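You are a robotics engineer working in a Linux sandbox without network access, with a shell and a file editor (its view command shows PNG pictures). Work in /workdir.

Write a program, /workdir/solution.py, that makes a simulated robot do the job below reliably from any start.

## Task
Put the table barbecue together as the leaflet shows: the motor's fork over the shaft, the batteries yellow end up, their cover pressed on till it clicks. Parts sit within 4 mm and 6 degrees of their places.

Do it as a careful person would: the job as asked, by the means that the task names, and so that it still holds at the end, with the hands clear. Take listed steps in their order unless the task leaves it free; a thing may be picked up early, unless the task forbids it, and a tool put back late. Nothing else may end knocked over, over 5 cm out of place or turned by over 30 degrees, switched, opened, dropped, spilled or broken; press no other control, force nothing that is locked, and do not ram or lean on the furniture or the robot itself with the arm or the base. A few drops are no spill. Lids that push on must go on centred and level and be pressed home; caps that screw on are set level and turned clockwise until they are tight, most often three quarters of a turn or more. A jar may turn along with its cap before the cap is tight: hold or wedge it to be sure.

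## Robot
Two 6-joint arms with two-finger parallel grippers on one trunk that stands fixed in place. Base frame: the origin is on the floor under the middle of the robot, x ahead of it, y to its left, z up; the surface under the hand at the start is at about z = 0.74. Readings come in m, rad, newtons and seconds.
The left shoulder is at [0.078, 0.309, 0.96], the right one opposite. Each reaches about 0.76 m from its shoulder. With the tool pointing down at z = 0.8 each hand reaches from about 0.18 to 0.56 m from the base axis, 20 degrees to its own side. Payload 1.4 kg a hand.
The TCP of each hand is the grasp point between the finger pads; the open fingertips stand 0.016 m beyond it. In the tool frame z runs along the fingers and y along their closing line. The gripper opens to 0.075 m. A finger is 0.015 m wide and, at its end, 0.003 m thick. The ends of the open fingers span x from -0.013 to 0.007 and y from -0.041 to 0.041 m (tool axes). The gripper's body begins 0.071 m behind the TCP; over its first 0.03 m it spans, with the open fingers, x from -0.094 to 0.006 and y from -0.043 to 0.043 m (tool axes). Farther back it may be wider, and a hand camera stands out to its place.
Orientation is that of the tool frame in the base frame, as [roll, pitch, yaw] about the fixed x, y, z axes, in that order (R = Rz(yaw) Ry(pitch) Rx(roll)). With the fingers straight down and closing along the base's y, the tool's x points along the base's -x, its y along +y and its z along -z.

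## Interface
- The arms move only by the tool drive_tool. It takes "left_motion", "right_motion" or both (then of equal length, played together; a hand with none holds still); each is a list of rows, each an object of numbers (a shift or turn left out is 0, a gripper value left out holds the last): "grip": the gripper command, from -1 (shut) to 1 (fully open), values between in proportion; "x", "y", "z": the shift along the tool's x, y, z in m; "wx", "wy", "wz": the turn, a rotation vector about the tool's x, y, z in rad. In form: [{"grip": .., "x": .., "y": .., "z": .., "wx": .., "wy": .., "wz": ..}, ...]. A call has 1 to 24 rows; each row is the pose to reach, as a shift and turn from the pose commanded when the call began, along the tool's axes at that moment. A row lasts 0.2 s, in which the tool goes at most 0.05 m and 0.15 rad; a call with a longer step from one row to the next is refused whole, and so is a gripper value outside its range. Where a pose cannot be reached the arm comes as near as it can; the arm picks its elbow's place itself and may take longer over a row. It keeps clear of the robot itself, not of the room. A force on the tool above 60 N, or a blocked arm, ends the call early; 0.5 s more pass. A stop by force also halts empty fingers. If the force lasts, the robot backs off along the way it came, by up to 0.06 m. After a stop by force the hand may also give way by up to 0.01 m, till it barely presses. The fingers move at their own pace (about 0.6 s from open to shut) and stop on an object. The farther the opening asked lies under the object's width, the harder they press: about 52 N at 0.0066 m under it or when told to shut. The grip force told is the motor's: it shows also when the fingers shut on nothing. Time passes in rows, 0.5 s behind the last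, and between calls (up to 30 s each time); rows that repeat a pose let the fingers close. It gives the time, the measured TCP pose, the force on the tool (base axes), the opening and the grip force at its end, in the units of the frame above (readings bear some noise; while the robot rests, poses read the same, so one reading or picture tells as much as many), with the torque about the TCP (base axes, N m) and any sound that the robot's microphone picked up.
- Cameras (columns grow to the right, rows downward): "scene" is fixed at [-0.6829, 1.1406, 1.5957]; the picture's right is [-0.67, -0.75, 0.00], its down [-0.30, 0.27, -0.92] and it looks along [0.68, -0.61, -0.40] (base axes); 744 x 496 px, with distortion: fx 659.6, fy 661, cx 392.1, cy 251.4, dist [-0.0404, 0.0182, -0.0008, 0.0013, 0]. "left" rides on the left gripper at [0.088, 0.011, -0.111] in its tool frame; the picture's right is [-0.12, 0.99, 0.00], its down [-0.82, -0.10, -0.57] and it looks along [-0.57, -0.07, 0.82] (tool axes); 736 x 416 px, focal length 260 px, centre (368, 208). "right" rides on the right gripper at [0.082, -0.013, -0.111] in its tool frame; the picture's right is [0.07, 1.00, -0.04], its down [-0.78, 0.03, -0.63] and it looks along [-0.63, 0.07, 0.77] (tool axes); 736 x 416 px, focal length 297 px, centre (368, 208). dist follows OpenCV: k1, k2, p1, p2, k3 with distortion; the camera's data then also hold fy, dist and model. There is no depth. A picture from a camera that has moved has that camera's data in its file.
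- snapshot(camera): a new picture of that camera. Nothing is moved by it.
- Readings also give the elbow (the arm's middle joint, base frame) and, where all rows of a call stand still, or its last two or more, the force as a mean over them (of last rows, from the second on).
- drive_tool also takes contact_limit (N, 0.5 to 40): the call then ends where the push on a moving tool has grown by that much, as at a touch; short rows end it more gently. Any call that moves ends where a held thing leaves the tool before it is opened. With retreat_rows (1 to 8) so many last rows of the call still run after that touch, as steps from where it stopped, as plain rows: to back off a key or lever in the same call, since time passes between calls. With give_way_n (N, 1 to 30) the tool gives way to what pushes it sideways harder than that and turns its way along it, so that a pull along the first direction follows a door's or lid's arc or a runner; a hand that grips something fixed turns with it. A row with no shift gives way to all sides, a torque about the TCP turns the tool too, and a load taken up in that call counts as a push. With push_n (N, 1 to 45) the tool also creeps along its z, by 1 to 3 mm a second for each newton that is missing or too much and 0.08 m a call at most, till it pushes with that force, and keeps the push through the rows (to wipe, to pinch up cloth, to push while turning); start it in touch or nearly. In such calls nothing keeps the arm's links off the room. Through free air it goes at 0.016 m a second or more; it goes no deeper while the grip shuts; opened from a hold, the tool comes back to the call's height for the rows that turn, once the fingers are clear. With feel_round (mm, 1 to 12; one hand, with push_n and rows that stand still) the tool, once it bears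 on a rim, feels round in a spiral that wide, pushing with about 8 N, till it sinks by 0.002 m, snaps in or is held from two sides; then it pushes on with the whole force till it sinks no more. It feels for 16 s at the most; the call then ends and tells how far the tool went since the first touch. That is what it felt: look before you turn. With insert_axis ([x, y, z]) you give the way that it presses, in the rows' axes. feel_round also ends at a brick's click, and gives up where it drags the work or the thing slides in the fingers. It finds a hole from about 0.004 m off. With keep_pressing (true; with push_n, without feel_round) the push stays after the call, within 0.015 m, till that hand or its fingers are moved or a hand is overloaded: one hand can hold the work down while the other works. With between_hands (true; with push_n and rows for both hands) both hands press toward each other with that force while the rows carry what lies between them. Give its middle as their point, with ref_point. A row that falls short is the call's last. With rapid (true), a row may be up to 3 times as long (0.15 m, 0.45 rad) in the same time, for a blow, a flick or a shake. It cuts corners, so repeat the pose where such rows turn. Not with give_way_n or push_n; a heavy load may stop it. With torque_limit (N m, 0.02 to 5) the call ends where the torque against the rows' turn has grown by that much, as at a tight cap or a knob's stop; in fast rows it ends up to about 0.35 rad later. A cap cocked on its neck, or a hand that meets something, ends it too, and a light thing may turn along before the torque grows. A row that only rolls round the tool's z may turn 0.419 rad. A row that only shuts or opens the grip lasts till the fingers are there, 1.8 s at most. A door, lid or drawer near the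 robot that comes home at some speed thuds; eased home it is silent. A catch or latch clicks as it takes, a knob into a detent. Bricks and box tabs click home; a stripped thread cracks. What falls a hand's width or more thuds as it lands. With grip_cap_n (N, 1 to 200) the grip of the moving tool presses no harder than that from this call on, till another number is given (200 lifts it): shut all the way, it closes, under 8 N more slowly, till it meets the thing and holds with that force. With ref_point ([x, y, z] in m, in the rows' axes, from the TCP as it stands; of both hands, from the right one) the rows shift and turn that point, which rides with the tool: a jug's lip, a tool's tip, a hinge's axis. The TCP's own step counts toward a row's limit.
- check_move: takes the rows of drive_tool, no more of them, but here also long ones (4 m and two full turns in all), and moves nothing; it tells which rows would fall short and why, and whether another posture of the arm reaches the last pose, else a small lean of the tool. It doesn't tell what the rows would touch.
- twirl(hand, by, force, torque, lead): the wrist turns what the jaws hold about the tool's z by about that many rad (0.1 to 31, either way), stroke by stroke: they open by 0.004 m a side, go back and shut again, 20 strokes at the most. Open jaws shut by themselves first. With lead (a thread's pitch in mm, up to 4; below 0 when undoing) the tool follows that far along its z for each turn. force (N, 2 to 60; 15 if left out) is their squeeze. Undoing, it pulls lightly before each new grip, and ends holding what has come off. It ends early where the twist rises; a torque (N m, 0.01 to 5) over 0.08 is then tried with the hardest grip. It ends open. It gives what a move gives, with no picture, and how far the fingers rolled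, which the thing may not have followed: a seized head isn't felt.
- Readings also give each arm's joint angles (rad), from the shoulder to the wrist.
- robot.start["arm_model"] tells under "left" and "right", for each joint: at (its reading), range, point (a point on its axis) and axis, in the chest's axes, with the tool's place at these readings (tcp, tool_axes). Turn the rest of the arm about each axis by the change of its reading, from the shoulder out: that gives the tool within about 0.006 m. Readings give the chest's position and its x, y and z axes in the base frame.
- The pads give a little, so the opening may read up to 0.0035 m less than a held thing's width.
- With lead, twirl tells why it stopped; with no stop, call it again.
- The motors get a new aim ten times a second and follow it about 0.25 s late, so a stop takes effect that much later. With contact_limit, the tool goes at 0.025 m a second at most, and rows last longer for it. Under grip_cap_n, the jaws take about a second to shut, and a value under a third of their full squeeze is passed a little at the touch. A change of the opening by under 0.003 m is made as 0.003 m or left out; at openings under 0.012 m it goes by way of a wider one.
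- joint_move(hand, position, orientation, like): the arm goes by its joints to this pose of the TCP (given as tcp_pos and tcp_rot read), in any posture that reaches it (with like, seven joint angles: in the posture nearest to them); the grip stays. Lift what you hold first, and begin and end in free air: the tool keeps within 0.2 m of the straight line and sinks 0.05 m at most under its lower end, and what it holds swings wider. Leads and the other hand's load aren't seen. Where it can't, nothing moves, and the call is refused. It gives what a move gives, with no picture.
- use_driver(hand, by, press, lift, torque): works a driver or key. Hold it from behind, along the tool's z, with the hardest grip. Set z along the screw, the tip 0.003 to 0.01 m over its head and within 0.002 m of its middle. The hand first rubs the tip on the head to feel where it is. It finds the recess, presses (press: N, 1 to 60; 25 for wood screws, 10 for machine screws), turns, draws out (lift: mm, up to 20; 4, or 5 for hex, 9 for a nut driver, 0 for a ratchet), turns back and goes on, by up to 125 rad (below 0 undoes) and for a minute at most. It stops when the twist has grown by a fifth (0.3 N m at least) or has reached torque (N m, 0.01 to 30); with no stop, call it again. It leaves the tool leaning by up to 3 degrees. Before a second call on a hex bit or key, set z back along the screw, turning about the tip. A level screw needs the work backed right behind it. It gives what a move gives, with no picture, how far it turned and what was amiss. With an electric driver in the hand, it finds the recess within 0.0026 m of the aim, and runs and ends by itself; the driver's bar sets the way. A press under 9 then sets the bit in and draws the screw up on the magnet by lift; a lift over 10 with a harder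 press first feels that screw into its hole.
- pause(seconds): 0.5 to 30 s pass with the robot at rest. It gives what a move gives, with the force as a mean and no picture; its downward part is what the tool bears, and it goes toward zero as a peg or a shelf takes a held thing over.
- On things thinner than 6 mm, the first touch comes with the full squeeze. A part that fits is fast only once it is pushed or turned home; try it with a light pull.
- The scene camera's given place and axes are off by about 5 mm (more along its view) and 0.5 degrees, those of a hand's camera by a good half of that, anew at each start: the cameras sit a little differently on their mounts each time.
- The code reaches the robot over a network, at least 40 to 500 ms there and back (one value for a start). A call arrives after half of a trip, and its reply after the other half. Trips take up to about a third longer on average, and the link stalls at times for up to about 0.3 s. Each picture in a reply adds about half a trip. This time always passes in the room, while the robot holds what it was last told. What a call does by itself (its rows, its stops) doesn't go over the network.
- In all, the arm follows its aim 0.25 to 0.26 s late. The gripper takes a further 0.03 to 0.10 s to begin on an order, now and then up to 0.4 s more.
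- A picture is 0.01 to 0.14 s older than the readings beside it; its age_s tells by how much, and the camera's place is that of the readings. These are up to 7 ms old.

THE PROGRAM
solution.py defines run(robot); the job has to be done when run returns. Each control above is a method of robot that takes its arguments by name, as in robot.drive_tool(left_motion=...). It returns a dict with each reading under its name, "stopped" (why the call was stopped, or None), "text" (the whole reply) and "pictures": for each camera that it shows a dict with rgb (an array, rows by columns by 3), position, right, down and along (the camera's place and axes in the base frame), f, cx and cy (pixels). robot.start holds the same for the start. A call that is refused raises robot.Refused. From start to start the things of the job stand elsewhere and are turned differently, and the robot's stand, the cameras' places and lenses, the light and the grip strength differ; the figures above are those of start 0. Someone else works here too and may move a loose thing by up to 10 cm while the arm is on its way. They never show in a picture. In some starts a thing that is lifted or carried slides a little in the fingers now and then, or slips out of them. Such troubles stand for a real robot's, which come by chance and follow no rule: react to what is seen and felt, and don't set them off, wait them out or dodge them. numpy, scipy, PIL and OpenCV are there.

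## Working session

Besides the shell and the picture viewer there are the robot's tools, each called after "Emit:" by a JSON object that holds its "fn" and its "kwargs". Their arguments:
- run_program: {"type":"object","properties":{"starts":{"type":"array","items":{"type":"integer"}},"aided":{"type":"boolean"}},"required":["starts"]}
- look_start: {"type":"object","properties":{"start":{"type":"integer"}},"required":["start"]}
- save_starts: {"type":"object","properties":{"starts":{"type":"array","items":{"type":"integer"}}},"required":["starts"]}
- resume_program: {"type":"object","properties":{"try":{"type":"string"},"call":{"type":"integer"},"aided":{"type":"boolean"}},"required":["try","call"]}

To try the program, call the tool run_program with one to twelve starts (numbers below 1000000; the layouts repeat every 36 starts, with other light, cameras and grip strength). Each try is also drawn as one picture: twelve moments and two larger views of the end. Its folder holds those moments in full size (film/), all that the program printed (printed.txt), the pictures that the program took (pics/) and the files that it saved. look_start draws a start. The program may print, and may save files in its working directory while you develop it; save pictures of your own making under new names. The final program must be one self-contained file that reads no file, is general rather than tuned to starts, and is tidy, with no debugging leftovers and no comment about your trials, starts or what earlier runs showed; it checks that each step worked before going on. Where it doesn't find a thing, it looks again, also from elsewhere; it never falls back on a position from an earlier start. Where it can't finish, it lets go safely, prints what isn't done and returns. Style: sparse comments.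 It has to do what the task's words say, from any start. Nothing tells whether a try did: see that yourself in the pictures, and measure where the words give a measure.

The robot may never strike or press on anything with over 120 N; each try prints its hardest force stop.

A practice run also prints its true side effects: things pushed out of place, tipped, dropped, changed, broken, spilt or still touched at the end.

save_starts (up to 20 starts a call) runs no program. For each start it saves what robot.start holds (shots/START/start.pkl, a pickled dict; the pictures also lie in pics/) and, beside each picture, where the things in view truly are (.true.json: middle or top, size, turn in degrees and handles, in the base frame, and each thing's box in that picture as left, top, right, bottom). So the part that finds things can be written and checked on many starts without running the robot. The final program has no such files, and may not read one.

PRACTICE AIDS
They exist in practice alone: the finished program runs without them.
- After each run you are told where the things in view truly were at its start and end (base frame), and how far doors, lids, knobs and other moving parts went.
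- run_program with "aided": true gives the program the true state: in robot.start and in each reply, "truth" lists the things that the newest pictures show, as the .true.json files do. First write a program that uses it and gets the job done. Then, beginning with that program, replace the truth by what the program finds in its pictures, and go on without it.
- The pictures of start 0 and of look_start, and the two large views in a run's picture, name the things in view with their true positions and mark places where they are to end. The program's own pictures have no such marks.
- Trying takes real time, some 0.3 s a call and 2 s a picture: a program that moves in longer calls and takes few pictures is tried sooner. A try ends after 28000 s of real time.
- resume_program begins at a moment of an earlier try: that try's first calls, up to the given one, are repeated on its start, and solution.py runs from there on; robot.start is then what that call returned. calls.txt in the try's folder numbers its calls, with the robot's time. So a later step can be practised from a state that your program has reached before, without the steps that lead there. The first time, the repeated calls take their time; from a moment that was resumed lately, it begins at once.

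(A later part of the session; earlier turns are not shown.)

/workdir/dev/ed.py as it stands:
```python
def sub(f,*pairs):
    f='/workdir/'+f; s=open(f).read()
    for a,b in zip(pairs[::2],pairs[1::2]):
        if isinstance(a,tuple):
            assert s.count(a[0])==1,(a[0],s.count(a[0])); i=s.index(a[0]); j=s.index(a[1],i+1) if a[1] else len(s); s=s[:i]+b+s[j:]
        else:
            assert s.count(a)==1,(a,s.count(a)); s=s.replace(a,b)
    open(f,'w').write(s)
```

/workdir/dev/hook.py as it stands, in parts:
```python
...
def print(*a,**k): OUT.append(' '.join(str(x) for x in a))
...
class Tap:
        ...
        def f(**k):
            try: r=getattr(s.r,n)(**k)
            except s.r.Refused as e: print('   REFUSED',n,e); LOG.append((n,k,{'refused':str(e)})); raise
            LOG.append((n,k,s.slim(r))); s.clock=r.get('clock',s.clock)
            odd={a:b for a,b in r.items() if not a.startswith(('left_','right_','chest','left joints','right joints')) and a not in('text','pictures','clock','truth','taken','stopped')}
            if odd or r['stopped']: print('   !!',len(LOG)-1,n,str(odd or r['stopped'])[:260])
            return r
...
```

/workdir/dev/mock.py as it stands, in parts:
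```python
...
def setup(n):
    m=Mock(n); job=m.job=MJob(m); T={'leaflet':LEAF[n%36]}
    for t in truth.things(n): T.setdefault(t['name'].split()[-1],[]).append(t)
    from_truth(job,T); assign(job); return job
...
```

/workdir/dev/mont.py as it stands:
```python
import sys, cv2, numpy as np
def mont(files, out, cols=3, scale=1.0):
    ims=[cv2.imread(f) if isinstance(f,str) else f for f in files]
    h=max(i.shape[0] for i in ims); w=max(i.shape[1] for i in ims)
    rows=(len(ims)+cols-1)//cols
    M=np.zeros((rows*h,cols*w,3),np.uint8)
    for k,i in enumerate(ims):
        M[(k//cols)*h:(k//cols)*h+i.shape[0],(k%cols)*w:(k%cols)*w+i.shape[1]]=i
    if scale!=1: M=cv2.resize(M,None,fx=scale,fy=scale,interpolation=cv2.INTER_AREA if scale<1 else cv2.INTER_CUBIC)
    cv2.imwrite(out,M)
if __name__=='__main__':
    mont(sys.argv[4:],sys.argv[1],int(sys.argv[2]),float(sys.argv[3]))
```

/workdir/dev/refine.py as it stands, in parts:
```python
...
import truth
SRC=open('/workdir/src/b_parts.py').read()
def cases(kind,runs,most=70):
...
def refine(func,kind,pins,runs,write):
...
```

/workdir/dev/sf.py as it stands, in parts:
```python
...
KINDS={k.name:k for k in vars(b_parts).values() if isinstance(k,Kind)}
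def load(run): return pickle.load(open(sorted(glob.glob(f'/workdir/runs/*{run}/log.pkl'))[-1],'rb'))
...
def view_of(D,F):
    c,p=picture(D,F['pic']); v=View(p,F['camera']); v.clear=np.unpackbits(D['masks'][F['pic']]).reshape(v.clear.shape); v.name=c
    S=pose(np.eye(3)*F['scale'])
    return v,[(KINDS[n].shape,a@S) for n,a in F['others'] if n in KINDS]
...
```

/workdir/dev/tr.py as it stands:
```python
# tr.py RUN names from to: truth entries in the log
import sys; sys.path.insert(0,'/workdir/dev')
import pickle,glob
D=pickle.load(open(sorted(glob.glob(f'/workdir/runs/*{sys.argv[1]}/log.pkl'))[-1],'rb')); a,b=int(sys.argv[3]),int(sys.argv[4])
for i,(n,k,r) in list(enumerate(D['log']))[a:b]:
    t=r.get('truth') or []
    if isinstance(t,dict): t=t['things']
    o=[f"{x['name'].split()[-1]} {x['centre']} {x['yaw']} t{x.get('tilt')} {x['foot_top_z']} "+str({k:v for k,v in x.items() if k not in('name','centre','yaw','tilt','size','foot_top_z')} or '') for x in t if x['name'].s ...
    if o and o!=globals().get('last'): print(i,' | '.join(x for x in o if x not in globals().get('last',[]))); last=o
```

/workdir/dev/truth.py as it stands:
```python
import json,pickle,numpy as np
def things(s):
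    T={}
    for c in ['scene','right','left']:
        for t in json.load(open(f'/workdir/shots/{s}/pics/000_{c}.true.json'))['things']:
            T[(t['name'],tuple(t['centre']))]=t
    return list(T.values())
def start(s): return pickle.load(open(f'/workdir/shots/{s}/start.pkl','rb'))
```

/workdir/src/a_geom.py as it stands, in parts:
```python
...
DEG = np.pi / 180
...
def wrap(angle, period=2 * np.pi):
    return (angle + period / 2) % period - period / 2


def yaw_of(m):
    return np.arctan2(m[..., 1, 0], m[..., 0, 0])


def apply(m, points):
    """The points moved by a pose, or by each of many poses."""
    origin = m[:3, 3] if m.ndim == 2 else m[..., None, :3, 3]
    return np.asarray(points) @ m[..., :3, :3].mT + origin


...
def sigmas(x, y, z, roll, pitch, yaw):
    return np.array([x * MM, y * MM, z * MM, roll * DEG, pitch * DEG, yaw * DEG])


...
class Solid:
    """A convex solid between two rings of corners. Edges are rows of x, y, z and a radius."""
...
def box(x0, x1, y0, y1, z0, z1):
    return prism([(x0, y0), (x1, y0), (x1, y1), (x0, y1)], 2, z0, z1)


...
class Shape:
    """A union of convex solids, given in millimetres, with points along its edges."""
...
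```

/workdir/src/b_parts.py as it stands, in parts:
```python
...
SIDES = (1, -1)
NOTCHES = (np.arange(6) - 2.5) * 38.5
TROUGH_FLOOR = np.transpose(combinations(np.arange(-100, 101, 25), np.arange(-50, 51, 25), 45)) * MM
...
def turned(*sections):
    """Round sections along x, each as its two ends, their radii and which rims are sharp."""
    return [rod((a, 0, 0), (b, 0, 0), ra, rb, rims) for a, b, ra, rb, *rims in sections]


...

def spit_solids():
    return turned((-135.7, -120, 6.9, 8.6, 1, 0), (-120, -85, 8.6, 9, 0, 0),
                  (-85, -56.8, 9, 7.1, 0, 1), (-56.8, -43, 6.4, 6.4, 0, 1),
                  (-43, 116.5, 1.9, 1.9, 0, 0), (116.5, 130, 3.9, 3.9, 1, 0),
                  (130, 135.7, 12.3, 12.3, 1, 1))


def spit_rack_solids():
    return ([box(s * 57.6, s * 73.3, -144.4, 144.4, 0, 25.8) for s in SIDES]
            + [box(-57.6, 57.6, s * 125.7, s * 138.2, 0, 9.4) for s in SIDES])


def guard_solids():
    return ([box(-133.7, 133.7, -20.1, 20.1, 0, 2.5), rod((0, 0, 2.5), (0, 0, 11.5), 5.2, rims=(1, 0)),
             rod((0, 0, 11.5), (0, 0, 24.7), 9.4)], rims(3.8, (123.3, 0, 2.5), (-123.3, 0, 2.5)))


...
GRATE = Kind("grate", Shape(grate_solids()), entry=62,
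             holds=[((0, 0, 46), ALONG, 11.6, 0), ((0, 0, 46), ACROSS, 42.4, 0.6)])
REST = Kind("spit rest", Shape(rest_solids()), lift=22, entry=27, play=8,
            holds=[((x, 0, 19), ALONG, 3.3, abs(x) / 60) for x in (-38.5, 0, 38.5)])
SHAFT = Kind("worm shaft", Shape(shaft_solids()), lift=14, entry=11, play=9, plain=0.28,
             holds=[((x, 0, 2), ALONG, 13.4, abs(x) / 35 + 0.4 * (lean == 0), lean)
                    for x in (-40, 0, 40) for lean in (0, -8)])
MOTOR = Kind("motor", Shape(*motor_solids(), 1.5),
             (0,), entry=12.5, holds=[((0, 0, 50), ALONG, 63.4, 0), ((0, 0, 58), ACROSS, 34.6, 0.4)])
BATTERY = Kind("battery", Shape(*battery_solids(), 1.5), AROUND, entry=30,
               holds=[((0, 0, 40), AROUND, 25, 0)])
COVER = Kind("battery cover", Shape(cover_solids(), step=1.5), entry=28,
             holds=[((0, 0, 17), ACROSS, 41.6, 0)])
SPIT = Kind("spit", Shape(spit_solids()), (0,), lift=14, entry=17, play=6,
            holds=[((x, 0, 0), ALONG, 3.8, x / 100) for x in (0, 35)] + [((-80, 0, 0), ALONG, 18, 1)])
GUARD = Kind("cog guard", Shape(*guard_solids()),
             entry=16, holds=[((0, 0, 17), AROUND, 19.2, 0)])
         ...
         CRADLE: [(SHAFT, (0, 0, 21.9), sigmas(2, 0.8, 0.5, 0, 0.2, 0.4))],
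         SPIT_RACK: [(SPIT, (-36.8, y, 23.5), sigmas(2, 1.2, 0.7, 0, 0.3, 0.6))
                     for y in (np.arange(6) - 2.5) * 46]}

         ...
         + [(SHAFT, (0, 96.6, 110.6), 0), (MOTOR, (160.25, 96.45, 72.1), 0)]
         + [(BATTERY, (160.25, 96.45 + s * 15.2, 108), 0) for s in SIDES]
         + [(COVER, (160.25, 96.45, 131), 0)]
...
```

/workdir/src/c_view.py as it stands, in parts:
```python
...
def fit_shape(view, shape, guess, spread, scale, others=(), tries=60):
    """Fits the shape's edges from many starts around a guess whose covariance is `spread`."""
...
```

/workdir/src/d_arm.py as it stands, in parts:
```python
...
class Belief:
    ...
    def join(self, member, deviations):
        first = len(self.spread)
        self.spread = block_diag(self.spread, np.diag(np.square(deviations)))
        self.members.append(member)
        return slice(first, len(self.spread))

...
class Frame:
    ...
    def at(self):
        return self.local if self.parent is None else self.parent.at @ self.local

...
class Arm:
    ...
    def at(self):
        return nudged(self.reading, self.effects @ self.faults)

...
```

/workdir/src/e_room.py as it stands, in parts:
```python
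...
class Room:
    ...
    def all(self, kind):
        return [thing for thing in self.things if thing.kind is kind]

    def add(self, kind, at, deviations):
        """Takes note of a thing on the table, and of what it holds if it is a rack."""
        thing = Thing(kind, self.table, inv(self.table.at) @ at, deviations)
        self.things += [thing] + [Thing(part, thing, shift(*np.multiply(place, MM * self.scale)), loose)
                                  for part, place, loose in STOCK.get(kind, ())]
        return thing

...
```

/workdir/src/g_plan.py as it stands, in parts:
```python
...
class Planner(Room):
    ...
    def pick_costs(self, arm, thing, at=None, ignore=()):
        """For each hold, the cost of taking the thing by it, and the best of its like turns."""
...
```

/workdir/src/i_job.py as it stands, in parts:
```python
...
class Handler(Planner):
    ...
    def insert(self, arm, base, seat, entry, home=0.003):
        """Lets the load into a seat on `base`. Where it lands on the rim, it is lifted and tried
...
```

```bash
cd /workdir && cat > /tmp/t.py <<'E'
import sys; sys.path.insert(0,'/workdir/dev')
from mock import *
for n in range(36):
    job=setup(n); o=[]
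    for k in (GRATE,MOTOR,BATTERY,COVER,GUARD,REST,SHAFT,SPIT):
        for t in job.all(k):
            c=[(job.pick_costs(a,t,ignore=[x for x in job.things if x is not t])[0]).min() for a in job.arms]
            if min(c)>1.2:
                a=min(job.arms,key=lambda a:norm((t.at[:3,3]-a.foot)[:2])); d=(t.at[:3,3]-a.foot)[:2]
                o.append(f"{k.name.split()[-1]} {t.at[0,3]:.2f},{t.at[1,3]:.2f} r={norm(d):.3f} rel={wrap(yaw_of(t.at)+(k is COVER)*np.pi/2-np.arctan2(d[1],d[0]),np.pi)/DEG:.0f} c={min(c):.1f}")
    if o: builtins.print(n,f's={job.scale:.3f}',' | '.join(o))
E
python /tmp/t.py
```

```text
4 s=0.997 cover 0.80,-0.27 r=0.735 rel=-53 c=inf
6 s=1.019 cover 0.75,-0.30 r=0.693 rel=-50 c=inf
13 s=1.022 cover 0.76,-0.29 r=0.696 rel=-71 c=inf
14 s=1.022 cover 0.62,-0.54 r=0.613 rel=75 c=inf
15 s=1.026 cover 0.72,-0.33 r=0.658 rel=77 c=inf
17 s=0.978 cover 0.71,-0.35 r=0.656 rel=-78 c=inf
18 s=0.981 cover 0.73,-0.04 r=0.718 rel=-43 c=inf
20 s=0.968 battery 0.75,-0.48 r=0.715 rel=69 c=1.3
21 s=0.987 guard 0.77,-0.24 r=0.708 rel=79 c=inf
22 s=0.978 cover 0.72,-0.42 r=0.673 rel=-14 c=1.4
26 s=0.968 cover 0.72,-0.41 r=0.674 rel=28 c=inf
27 s=0.984 cover 0.75,0.09 r=0.721 rel=84 c=inf | guard 0.79,-0.22 r=0.733 rel=5 c=inf
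29 s=0.974 battery 0.80,-0.33 r=0.743 rel=-55 c=inf | cover 0.59,-0.24 r=0.536 rel=85 c=inf
32 s=0.997 cover 0.62,-0.23 r=0.566 rel=-82 c=inf
34 s=1.000 cover 0.54,-0.53 r=0.532 rel=-89 c=inf
```

```bash
cd /workdir && awk '/NOTE battery:r188/,/DROP/' runs/015_start1/out.txt | cut -c1-170; python dev/tr.py 015_start1 battery 228 240; awk '/NOTE rest:r33/,/NOTE rest:r34/' runs/015_start1/out.txt | grep -v "fit.*\(trough\|rack\)" | cut -c1-150 | sed -n 6,40p;  python dev/tr.py 015_start1 rest,trough 70 125 | cut -c1-100 | awk '{printf "%s; ", $0}' | sed 's/rest //g; s/\[0\.[0-9]*, 0\.[0-9]*\] //g'; ls runs
```

```text
NOTE battery:r188@54 225
     fit 252 pic 226 battery 0.83/290 d [-0.4  0.8 -1.  -0.1 -0.1  0.1] scale 0.9585
     fit 253 pic 226 battery 0.83/291 d [-0.6  0.9 -1.  -0.  -0.1  0.1] scale 0.9585
     fit 254 pic 229 battery 0.79/320 d [-0.4 -2.4 -0.5  0.3 -0.3 -0.1] scale 0.9585
     fit 255 pic 229 battery 0.80/320 d [-0.2 -2.6 -0.6 -0.  -0.3  0. ] scale 0.9585
  width 0.0227 miss [ 1.01  1.51  0.85  0.17 -0.24 -0.03]
  offset [-1.48 -1.4  -1.17  0.17 -0.08  0.11]
     fit 256 pic 232 battery 0.87/224 d [ 0.6 -0.3  0.7  0.   0.2 -0. ] scale 0.9585
     fit 257 pic 232 battery 0.87/224 d [ 0.7 -0.3  0.7  0.   0.2 -0. ] scale 0.9585
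   !! 234 drive_tool {'heard': 'thud', 'stopped in row 8 (right hand)': 'the held thing left the tool; the commanded pose is now the measured one'}
NOTE [the battery is not where it should be #235] 235
NOTE DROP h=178 235
228 battery [0.314, -0.159, 0.875] 77.0 t0 [0.852, 0.898]  | battery [0.73, -0.351, 0.773] -60.0 t0 [0.749, 0.796] 
231 battery [0.731, -0.349, 0.773] -60.0 t0 [0.749, 0.796] 
233 battery [0.729, -0.35, 0.787] -60.0 t0 [0.763, 0.81] 
234 battery [0.785, -0.136, 0.761] -16.0 t90 [0.745, 0.778] 
  width 0.0032 miss [ 0.2   0.38  0.1   0.21  0.11 -0.03]
  offset [ 0.2  -1.28  0.17  0.45 -0.12 -0.08]
     fit 126 pic 81 spit rest 0.65/524 d [-1.3  0.1  0.6  1.   0.1 -0. ] scale 0.9588
     fit 127 pic 81 spit rest 0.64/527 d [ 0.3 -0.1 -1.3 -0.1 -0.7 -0.6] scale 0.9588
     fit 130 pic 84 spit rest 0.57/528 d [-0.1  0.6 -0.2  0.1 -0.  -0.4] scale 0.9591
     fit 131 pic 84 spit rest 0.57/524 d [ 0.4  0.7 -0.7  0.3 -0.2 -0.6] scale 0.9591
  over [-0. -0.] [ 0.47 -0.1  37.22 -0.09  0.04 -0.07] miss [-0.47 -0.08 -0.68  0.1  -0.   -0.07] [ 5.6  4.1 -0.1]
     fit 134 pic 86 spit rest 0.57/527 d [ 0.1  0.4 -0.3  0.1 -0.1 -0.2] scale 0.9591
     fit 135 pic 86 spit rest 0.58/530 d [ 0.6  0.6 -0.9  0.4 -0.3 -0.3] scale 0.9591
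  over [-0. -0.] [-0.31  0.16 33.29 -0.17  0.14 -0.22] miss [ 0.32 -0.17  0.42  0.22 -0.07 -0.21] [ 2.2  0.2 -0.4]
  over [-0. -0.] [-0.46  0.5  28.41 -0.18  0.14 -0.22] miss [ 0.59 -0.44 -0.47  0.21 -0.07 -0.21] [ 2.   1.8 -1.3]
  down 23 [ 0.45 -0.24  2.96  0.31 -0.28 -0.21] [3.  2.  5.7]
  down 18 [-1.08 -0.43  5.88  0.13 -0.29 -0.19] [0.7 2.3 9.2]
NOTE x 91
  over [ 0.4 -0.4] [-0.49 -0.1  33.86  0.06  0.16 -0.2 ] miss [ 0.85 -0.    0.99  0.01 -0.16 -0.21] [ 0.7  1.4 -0.7]
  over [ 0.4 -0.4] [ 1.07 -0.1  28.15  0.02 -0.13 -0.08] miss [-0.48 -0.47 -0.79 -0.06  0.12 -0.08] [-0.7  0.1 -0.7]
  down 23 [ 0.18 -0.47  1.83  0.06 -0.14 -0.14] [3.7 1.  6.4]
  down 18 [-0.55 -1.05  5.75  0.25 -0.3  -0.17] [0.6 0.4 8. ]
NOTE x 96
  over [-0.  -0.8] [-0.43 -0.32 33.12 -0.06  0.15 -0.19] miss [ 0.52 -0.38  0.25  0.11 -0.12 -0.19] [-0.6 -0.4 -1.1]
  over [-0.  -0.8] [ 0.72 -0.31 27.48  0.07 -0.01 -0.09] miss [-0.5  -0.64 -1.44 -0.06 -0.01 -0.1 ] [-1.7 -0.3 -2.1]
  down 23 [-0.85 -0.24  2.19  0.01 -0.04 -0.08] [3.3 2.3 3.6]
  down 18 [-1.78 -0.82  5.1   0.13 -0.17 -0.07] [-0.3 -0.3  6.2]
NOTE x 101
     fit 138 pic 102 spit rest 0.59/523 d [-0.2  0.2 -0.7  0.6 -1.3 -0. ] scale 0.9591
     fit 139 pic 102 spit rest 0.61/530 d [ 0.7  0.5 -1.4  0.9 -2.  -0.1] scale 0.9591
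  over [-0.4 -0.8] [-2.11 -0.57 32.8   0.05  0.28 -0.18] miss [ 1.58  0.33 -0.03  0.05 -0.28 -0.19] [1.2 0.2 0. ]
  over [-0.4 -0.8] [ 0.92 -0.56 26.94  0.13 -0.18  0.2 ] miss [-1.08 -0.53 -2.01 -0.19  0.12  0.2 ] [ 4.9  2.2 -0.6]
  down 23 [-0.94 -0.03 -0.8  -0.14  0.14  0.21] [-6.  -2.8 -3.3]
  down 18 [-1.18 -0.1  -1.29 -0.14  0.14  0.21] [ 2.3  2.2 -0.2]
  down 13 [-1.22  0.22  1.43 -0.11  0.09  0.21] [-0.5  0.  -0.9]
  down 8 [-0.95  0.05  0.44 -0.11  0.09  0.21] [-3.  -2.1 -2.3]
  down 3 [-1.89 -0.82  0.76 -0.18  0.25  0.21] [5.2 3.8 1.4]
  down -1 [-1.52 -0.98  2.56 -0.11  0.09  0.21] [3.1 1.3 4.9]
     fit 142 pic 111 spit rest 0.55/538 d [ 0.2  0.2 -0.4 -0.1  0.6 -0.1] scale 0.9590
70 trough [0.406, -0.035, 0.828] -160.0 t0  | [0.4, -0.375, 0.785] 3.0 t3 [0.754; 80 [0.4, -0.376, 0.785] 3.0 t3  | [0.398, -0.334, 0.785] 3.0 t1 [0.754, 0.8; 82 [0.398, -0.334, 0.812] 3.0 t1 ; 83 [0.444, -0.071, 0.9] 20.0 t1 ; 84 [0.444, -0.072, 0.9] 20.0 t1 ; 85 [0.446, -0.073, 0.894] 20.0 t1 ; 87 [0.447, -0.074, 0.891] 19.0 t1 ; 88 [0.447, -0.075, 0.886] 19.0 t1 ; 89 [0.447, -0.074, 0.884] 19.0 t2 ; 90 [0.446, -0.075, 0.883] 19.0 t3 ; 91 [0.448, -0.074, 0.895] 19.0 t3 ; 92 [0.448, -0.074, 0.891] 20.0 t3 ; 93 [0.446, -0.075, 0.885] 20.0 t2 ; 94 [0.447, -0.074, 0.883] 20.0 t3 ; 95 [0.446, -0.075, 0.883] 19.0 t3 ; 96 [0.447, -0.074, 0.895] 19.0 t3 ; 97 [0.447, -0.074, 0.891] 20.0 t3 ; 98 [0.446, -0.074, 0.885] 20.0 t3 ; 99 [0.447, -0.074, 0.883] 20.0 t3 ; 100 [0.446, -0.075, 0.882] 20.0 t4 ; 101 [0.448, -0.074, 0.895] 20.0 t4 ; 103 [0.449, -0.073, 0.891] 20.0 t2 ; 104 [0.446, -0.074, 0.884] 20.0 t2 ; 105 [0.446, -0.074, 0.88] 20.0 t2 ; 106 [0.446, -0.074, 0.874] 20.0 t2 ; 107 [0.446, -0.074, 0.872] 20.0 t2 ; 108 [0.446, -0.074, 0.866] 20.0 t2 ; 109 [0.445, -0.074, 0.862] 20.0 t2 ; 110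 [0.445, -0.074, 0.86] 20.0 t1 ; 113 [0.445, -0.074, 0.86] 20.0 t0 ; 123 [0.401, -0.376, 0.785] 3.0 t1 ; 002_start1
004_start1
005_start1
006_start20
007_start20
008_start16
009_start9
011_start10
011_start22
012_start10
012_start17
013_start13
014_start11
014_start19
014_start25
014_start33
015_start1
015_start14
015_start2
015_start26
016_start2
017_start2
```

```bash
cd /workdir && python - <<'E'
import sys; sys.path.insert(0,'dev')
from ed import sub
sub('src/b_parts.py',('def spit_solids','def guard_solids'),'''def spit_solids():
    return turned((-135.7, -120, 7.2, 8.9, 1, 0), (-120, -85, 8.9, 9.4, 0, 0),
                  (-85, -56.8, 9.4, 7.4, 0, 1), (-56.8, -43, 6.7, 6.7, 0, 1),
                  (-43, 116.5, 2.2, 2.2, 0, 0), (116.5, 130, 4.1, 4.1, 1, 0),
                  (130, 135.7, 12.5, 12.5, 1, 1))


def spit_rack_solids():
    blocks = list(zip([-144.4, *(SLOTS + 4.2)], [*(SLOTS - 4.2), 144.4]))
    return ([box(s * 57.6, s * 73.3, -144.4, 144.4, 0, 21.2) for s in SIDES]
            + [box(s * 57.6, s * 73.3, *block, 21.2, 26) for s in SIDES for block in blocks]
            + [box(-57.6, 57.6, s * 125.7, s * 138.2, 0, 9.5) for s in SIDES])


''','NOTCHES = (np.arange(6) - 2.5) * 38.5','NOTCHES, SLOTS = np.outer((38.5, 46), np.arange(6) - 2.5)',
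'''sigmas(2, 1.2, 0.7, 0, 0.3, 0.6))
                     for y in (np.arange(6) - 2.5) * 46]}''','''sigmas(2, 1.2, 0.7, 0, 0.3, 0.6)) for y in SLOTS]}''',
'96.45 + s * 15.2, 108)','96.45 + s * 15.2, 106.3)')
E
cat > /tmp/t.py <<'E'
import sys; sys.path.insert(0,'/workdir/dev')
import refine, re, glob
from refine import *
a=re.search(r'def spit_solids\(\):\n(?:(?:    .*)?\n)+',SRC)[0]; b=re.search(r'def spit_rack_solids\(\):\n(?:(?:    .*)?\n)+',SRC)[0]
ind=lambda s:''.join('    '+l+'\n' for l in s.splitlines() if l)
def moved(s,v):
    n=len(s.corners)//2; return Solid(s.corners[:n]+v,s.corners[n:]+v,s.edges+[*v,0])
b_parts.moved=moved
refine.SRC='def combo_solids():\n'+ind(a)+ind(b)+'    return spit_rack_solids()+[moved(s,(-36.8,y,23.5)) for y in SLOTS for s in spit_solids()]\n'
def cases(kind,runs):
    C=[]
    for r in runs:
        D=pickle.load(open(r,'rb')); s=int(re.search(r'start(\d+)',r)[1])%36; seen=set()
        T={t['name'].split()[-1]:max(t['size']) for t in truth.things(s)}
        sc=(T['trough']+T['rest']+T['shaft']+T['spit']+T['grate'])/(312+240.74+275.49+271.52+227.21)*1000
        for F in D['fits']:
            if F['kind']==kind and F['score']>.35 and F['length']>1000 and F['pic'] not in seen:
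                seen.add(F['pic']); F=dict(F,scale=sc,others=[o for o in F['others'] if o[0]!='spit']); D1={'log':{F['pic']:D['log'][F['pic']]},'masks':{F['pic']:D['masks'][F['pic']]}}
                v,O=view_of(D1,F); f=fit_shape(v,SH,F['at'],np.diag(sigmas(4,5,3,.5,.5,.5)**2),sc,O,100); F['at']=f.at; C.append((D1,F))
    return sorted(C,key=lambda c:-c[1]['length'])
g=dict(vars(b_parts)); exec(refine.SRC,g); SH=Shape(g['combo_solids']())
refine.cases=cases
refine.refine('combo_solids','rack of the spits',['135.7','23.5'],sorted(glob.glob('/workdir/runs/01[45]*/log.pkl')),0)
E
N=3 python /tmp/t.py
```

```text
Traceback (most recent call last):
  File "/tmp/t.py", line 23, in <module>
    refine.refine('combo_solids','rack of the spits',['135.7','23.5'],sorted(glob.glob('/workdir/runs/01[45]*/log.pkl')),0)
    ^^^^^^^^^^^^^
AttributeError: 'function' object has no attribute 'refine'
```

View /workdir/view/a.png

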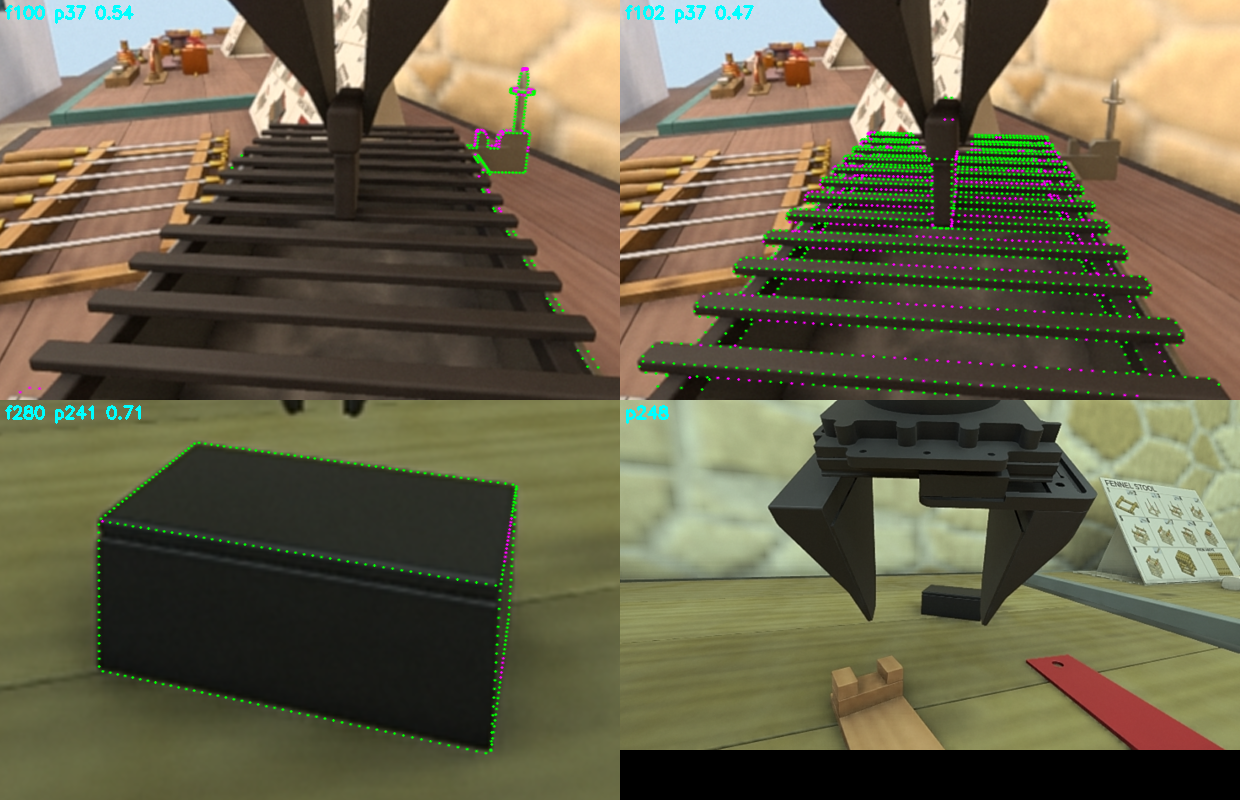

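```bash
cd /workdir && sed -i 's/^import refine, re, glob/import refine as RF, re, glob/; s/refine\.SRC/RF.SRC/g; s/^refine\./RF./' /tmp/t.py && N=3 python /tmp/t.py
```

```text
rack of the spits 25 score 0.608 -> 0.642 135.7>135.4 120>120.0? 7.2>6.0 8.9>7.9 85>85.0? 9.4>8.6 56.8>56.2 7.4>6.9 43>42.0 6.7>6.3 116.5>112.9? 2.2>1.9 130>131.8 4.1>3.4 12.5>12.4 144.4>143.7 4.2>3.9 57.6>57.6 73.3>72.9 21.2>25.4 26>26.0 125.7>129.5 138.2>137.2 9.5>8.4 36.8>37.8 23.5>23.5
  mean pose change [-0.75 -0.4   1.33 -0.06  0.25 -0.03]
```

```bash
cd /workdir && cat > /tmp/t2.py <<'E'
import sys; sys.path.insert(0,'/workdir/dev')
from sf import *
np.set_printoptions(precision=1,suppress=True,linewidth=200)
D=load('015_start2')
for k in range(334,360):
    F=D['fits'][k]; T=[t for t in D['log'][F['pic']][2]['truth'] if t['name'].split()[-1]==F['kind'].split()[-1]]
    c=apply(F['at'],KINDS[F['kind']].shape.middle*F['scale'])
    if T: t=min(T,key=lambda t:norm(t['centre']-c)); print(k,F['pic'],F['kind'],c*1000,t['centre'],t['tilt'],t['foot_top_z'],'axis',F['at'][2,0]*57.3)
for i in range(346,362): print(i,[(t['centre'],t['tilt'],t['foot_top_z']) for t in D['log'][i][2]['truth'] if t['name'].endswith('spit') and t['centre'][1]<.29])
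E
python /tmp/t2.py | cut -c1-120
```

```text
336 341 spit [347.  264.3 762.3] [0.346, 0.266, 0.759] 9 [0.744, 0.774] axis 0.10962909873590017
337 341 spit [346.8 267.4 764. ] [0.346, 0.266, 0.759] 9 [0.744, 0.774] axis -0.32538983496447316
340 344 spit [346.4 268.3 764.9] [0.346, 0.266, 0.759] 9 [0.744, 0.774] axis -0.5955542040724413
341 344 spit [346.2 268.4 765.5] [0.346, 0.266, 0.759] 9 [0.744, 0.774] axis -0.7842342753716418
342 347 spit [346.4 269.1 765.6] [0.346, 0.268, 0.759] 10 [0.744, 0.775] axis -1.2722240207710362
343 347 spit [346.2 269.3 765.2] [0.346, 0.268, 0.759] 10 [0.744, 0.775] axis -2.083568122944048
344 351 trough [335.8  50.6 822.8] [0.335, 0.05, 0.818] 0 [0.733, 0.902] axis -0.17971860445970117
345 351 trough [335.8  50.6 822.8] [0.335, 0.05, 0.818] 0 [0.733, 0.902] axis -0.1828536640713137
346 351 spit [259.4 101.6 907.2] [0.258, 0.1, 0.901] 9 [0.884, 0.918] axis -0.032961818373875934
347 351 spit [259.4 101.6 907.8] [0.258, 0.1, 0.901] 9 [0.884, 0.918] axis 0.24602417801568213
348 353 trough [336.5  50.4 822. ] [0.335, 0.05, 0.818] 0 [0.733, 0.902] axis 0.02852217147109329
349 353 trough [336.5  50.4 822. ] [0.335, 0.05, 0.818] 0 [0.733, 0.902] axis 0.023211369731310483
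350 353 spit [259.1 101.5 900.9] [0.257, 0.1, 0.894] 9 [0.877, 0.912] axis 0.17542128658793044
351 353 spit [259.1 101.5 901.5] [0.257, 0.1, 0.894] 9 [0.877, 0.912] axis 0.6477204199392805
352 374 trough [336.9  51.6 820.6] [0.335, 0.05, 0.818] 0 [0.733, 0.902] axis 0.2063281473510686
353 374 trough [336.9  51.7 820.6] [0.335, 0.05, 0.818] 0 [0.733, 0.902] axis 0.1977606915709545
354 374 spit [258.7 101.9 875.7] [0.257, 0.1, 0.87] 8 [0.854, 0.885] axis -0.3807151392223984
355 374 spit [258.7 101.9 875.8] [0.257, 0.1, 0.87] 8 [0.854, 0.885] axis -0.27840548051468494
356 376 trough [337.3  50.8 823.1] [0.335, 0.05, 0.818] 0 [0.733, 0.902] axis -0.019982176820872798
357 376 trough [337.3  50.8 823. ] [0.335, 0.05, 0.818] 0 [0.733, 0.902] axis -0.028637226503712077
358 376 spit [259.2 100.1 896.4] [0.257, 0.098, 0.889] 9 [0.874, 0.905] axis -0.3900497903534315
359 376 spit [259.2 100.1 896.8] [0.257, 0.098, 0.889] 9 [0.874, 0.905] axis -0.3274702369748505
346 [([0.346, 0.268, 0.759], 10, [0.744, 0.775])]
347 [([0.346, 0.268, 0.759], 10, [0.744, 0.775])]
348 [([0.346, 0.268, 0.779], 10, [0.764, 0.794])]
349 [([0.258, 0.1, 0.91], 9, [0.893, 0.928])]
350 [([0.258, 0.1, 0.901], 9, [0.884, 0.918])]
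351 [([0.258, 0.1, 0.901], 9, [0.884, 0.918])]
352 [([0.257, 0.1, 0.894], 9, [0.877, 0.912])]
353 [([0.257, 0.1, 0.894], 9, [0.877, 0.912])]
354 [([0.257, 0.1, 0.888], 9, [0.871, 0.906])]
355 [([0.257, 0.1, 0.885], 9, [0.868, 0.902])]
356 [([0.256, 0.1, 0.878], 9, [0.862, 0.895])]
357 [([0.257, 0.099, 0.874], 9, [0.857, 0.89])]
358 [([0.257, 0.1, 0.87], 9, [0.853, 0.886])]
359 [([0.257, 0.101, 0.87], 9, [0.854, 0.885])]
360 [([0.258, 0.099, 0.892], 9, [0.876, 0.907])]
361 [([0.258, 0.099, 0.888], 9, [0.873, 0.904])]
```

```bash
cd /workdir && grep -h "^  end \|lowered" runs/015*/out.txt | awk '/lowered/{l=$0} /end/{print $0, l}' | sort | tr -s ' '
```

```text
 end battery [ 0.2 -0.1 0.5 0.4 -0.5 0. ] lowered [ 0.4 0.2 -0. 0. -0.1 0.1]
 end battery [-0.2 0.7 -1.9 0. -0.7 -0.2] lowered [ 0.1 0.8 -0.9 -0.1 -0. -0.2]
 end battery [-0.6 -0.8 -1.2 -0.2 0. -0. ] lowered [-0.7 -0.5 -1.2 -0.2 -0. -0. ]
 end battery [-0.7 -0.2 -1.2 0.1 -0.1 -0.4] lowered [-0.2 0.3 -0.1 0.1 0. -0.4]
 end battery [-0.7 -0.9 -0.2 0.1 -0.1 0. ] lowered [-0.5 -0.2 0.5 -0.1 0. 0. ]
 end battery cover [-1.4 -8.2 0.3 6.4 0.1 0.3] lowered [-0.3 -3.3 6.4 -0.7 -0.2 -0.1]
 end grate [-0.3 1. 0.4 -0.1 0.4 -0.4] lowered [-0.2 0.7 0.5 0. 0.2 -0.3]
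 end grate [-1.3 3.1 0.3 -0.1 0.3 0. ] lowered [-1.2 2.6 0.3 -0.1 0.2 -0. ]
 end grate [-4.2 1.6 0.4 -0.1 0.2 -0.1] lowered [-2.3 1.3 0.6 -0.2 0.3 0.3]
 end motor [ 0.5 0.7 0.7 -0.2 0. 0.6] lowered [ 0.4 0.8 0.1 0.1 -0.1 0.5]
 end motor [-0.1 0.4 1. -0.1 0.8 -0.3] lowered [-0.3 0.3 0.3 0. -0.1 -0.3]
 end motor [-0.7 0.6 -0.4 0.2 -0.2 -0.2] lowered [-0.3 0.7 -0.6 -0.1 0.2 -0.1]
 end spit rest [ 0. -0.1 0.2 -0.8 -0.3 0.1] lowered [0.1 0.3 0.4 0.1 0.2 0.2]
 end spit rest [ 0.9 -0.6 1.6 -1.7 -0.2 0.1] lowered [ 1.1 0.5 1.3 0.2 -0.4 0.1]
 end spit rest [ 1.5 0.2 1.6 -0.2 -0.5 0.1] lowered [ 1.7 -0.4 1.5 -0. -0.7 0.1]
 end spit rest [ 2.4 -1.1 2.1 -2.7 -0.8 -0.1] lowered [ 2.2 0.5 1.2 -0.2 -0.6 0.1]
 end spit rest [-0.4 0.1 1.1 -0.1 0.3 0.1] lowered [-0.6 -0.3 1. -0.3 0.7 0.3]
 end spit rest [-1.1 -1.1 0.8 -0.4 0.1 0.1] lowered [-1.5 -0.9 1.8 -0.5 0.2 -0.1]
 end worm shaft [ 0.1 -0.4 0.4 0.2 -0.4 -0.3] lowered [ 0.1 -0.3 0.7 0.2 -0.4 0.1]
 end worm shaft [-0.1 -1.1 -1.8 0.2 0.2 -0.3] lowered [ 0. -0.3 -1.8 0.2 -0.4 0.1]
 end worm shaft [-1.1 -0.8 1.1 0.2 -0.3 -0.2] lowered [-1.2 -0.2 1.4 0.2 -0.1 -0.1]
```

View /workdir/view/a.png

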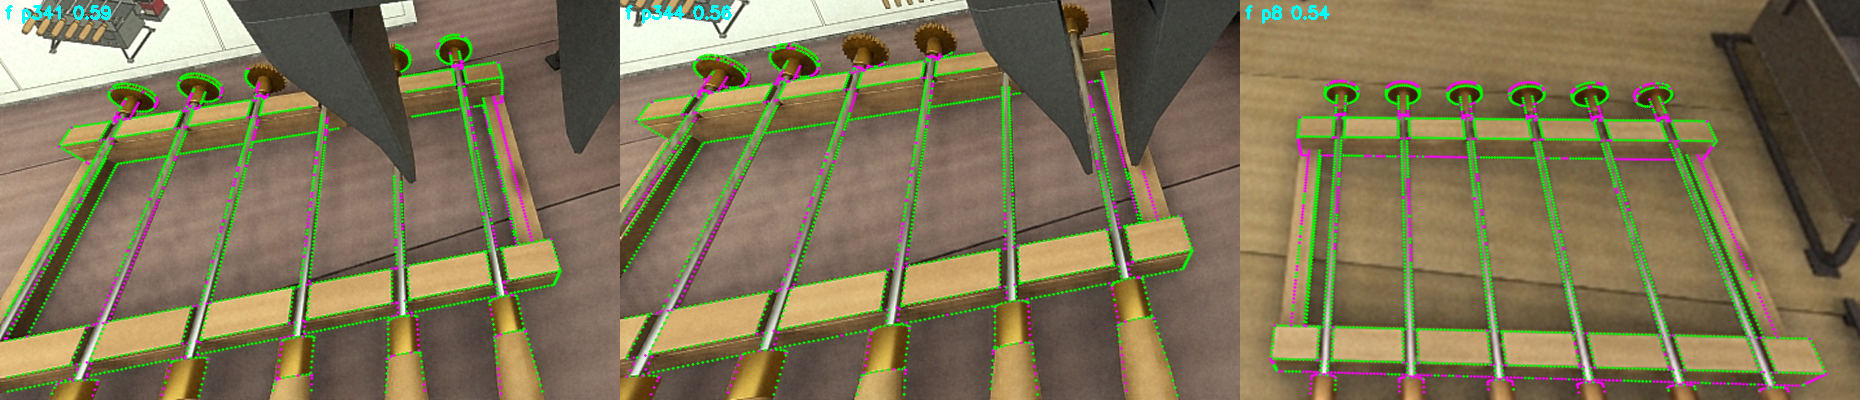

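```bash
cd /workdir && python - <<'E'
import sys; sys.path.insert(0,'dev')
from ed import sub
sub('src/b_parts.py',('def spit_solids','def guard_solids'),'''def spit_solids():
    return turned((-135.7, -120, 6.3, 8.2, 1, 0), (-120, -85, 8.2, 8.9, 0, 0),
                  (-85, -56.2, 8.9, 7.1, 0, 1), (-56.2, -42, 6.5, 6.5, 0, 1),
                  (-42, 121, 2.05, 2.05, 0, 0), (121, 131.5, 3.8, 3.8, 1, 0),
                  (131.5, 135.7, 12.5, 12.5, 1, 1))


def spit_rack_solids():
    blocks = list(zip([-143.7, *(SLOTS + 3.9)], [*(SLOTS - 3.9), 143.7]))
    return ([box(s * 57.6, s * 72.9, -143.7, 143.7, 0, 21.2) for s in SIDES]
            + [box(s * 57.6, s * 72.9, *block, 21.2, 26) for s in SIDES for block in blocks]
            + [box(-57.6, 57.6, s * 129, s * 143.7, 0, 9.5) for s in SIDES])


''')
E
sed -i "s/\['135.7','23.5'\]/['135.7','23.5','21.2']/; s/-36.8/-37.8/" /tmp/t.py;  N=3 python /tmp/t.py; sed -i "s/return sorted(C,key=lambda c:-c\[1\]\['length'\])/return sorted(C,key=lambda c:-c[1]['length'])[:2]/" /tmp/t.py;  N=3 python /tmp/t.py
```

```text
rack of the spits 25 score 0.608 -> 0.653 135.7>135.4 120>120.0? 6.3>5.9 8.2>7.9 85>85.0? 8.9>8.6 56.2>55.9 7.1>6.9 42>41.7 6.5>6.3 121>117.3 2.05>1.8 131.5>132.0 3.8>3.5 12.5>12.4 143.7>143.9 3.9>3.9 57.6>57.6 72.9>72.9 21.2>21.2 26>26.0 129>129.5 9.5>8.4 37.8>38.1 23.5>23.6
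  mean pose change [-0.12 -0.03  0.14 -0.03  0.09 -0.01]
rack of the spits 2 score 0.577 -> 0.661 135.7>135.7 120>120.0? 6.3>6.3? 8.2>8.2? 85>85.0? 8.9>9.6 56.2>55.8 7.1>6.9 42>41.7 6.5>6.7 121>119.2? 2.05>2.2 131.5>131.8 3.8>4.5 12.5>12.8 143.7>143.9 3.9>4.0 57.6>57.5 72.9>72.7 21.2>21.2 26>26.4 129>129.8 9.5>9.1 37.8>37.9 23.5>23.4
  mean pose change [-0.17  0.07 -0.13 -0.01 -0.02 -0.02]
```

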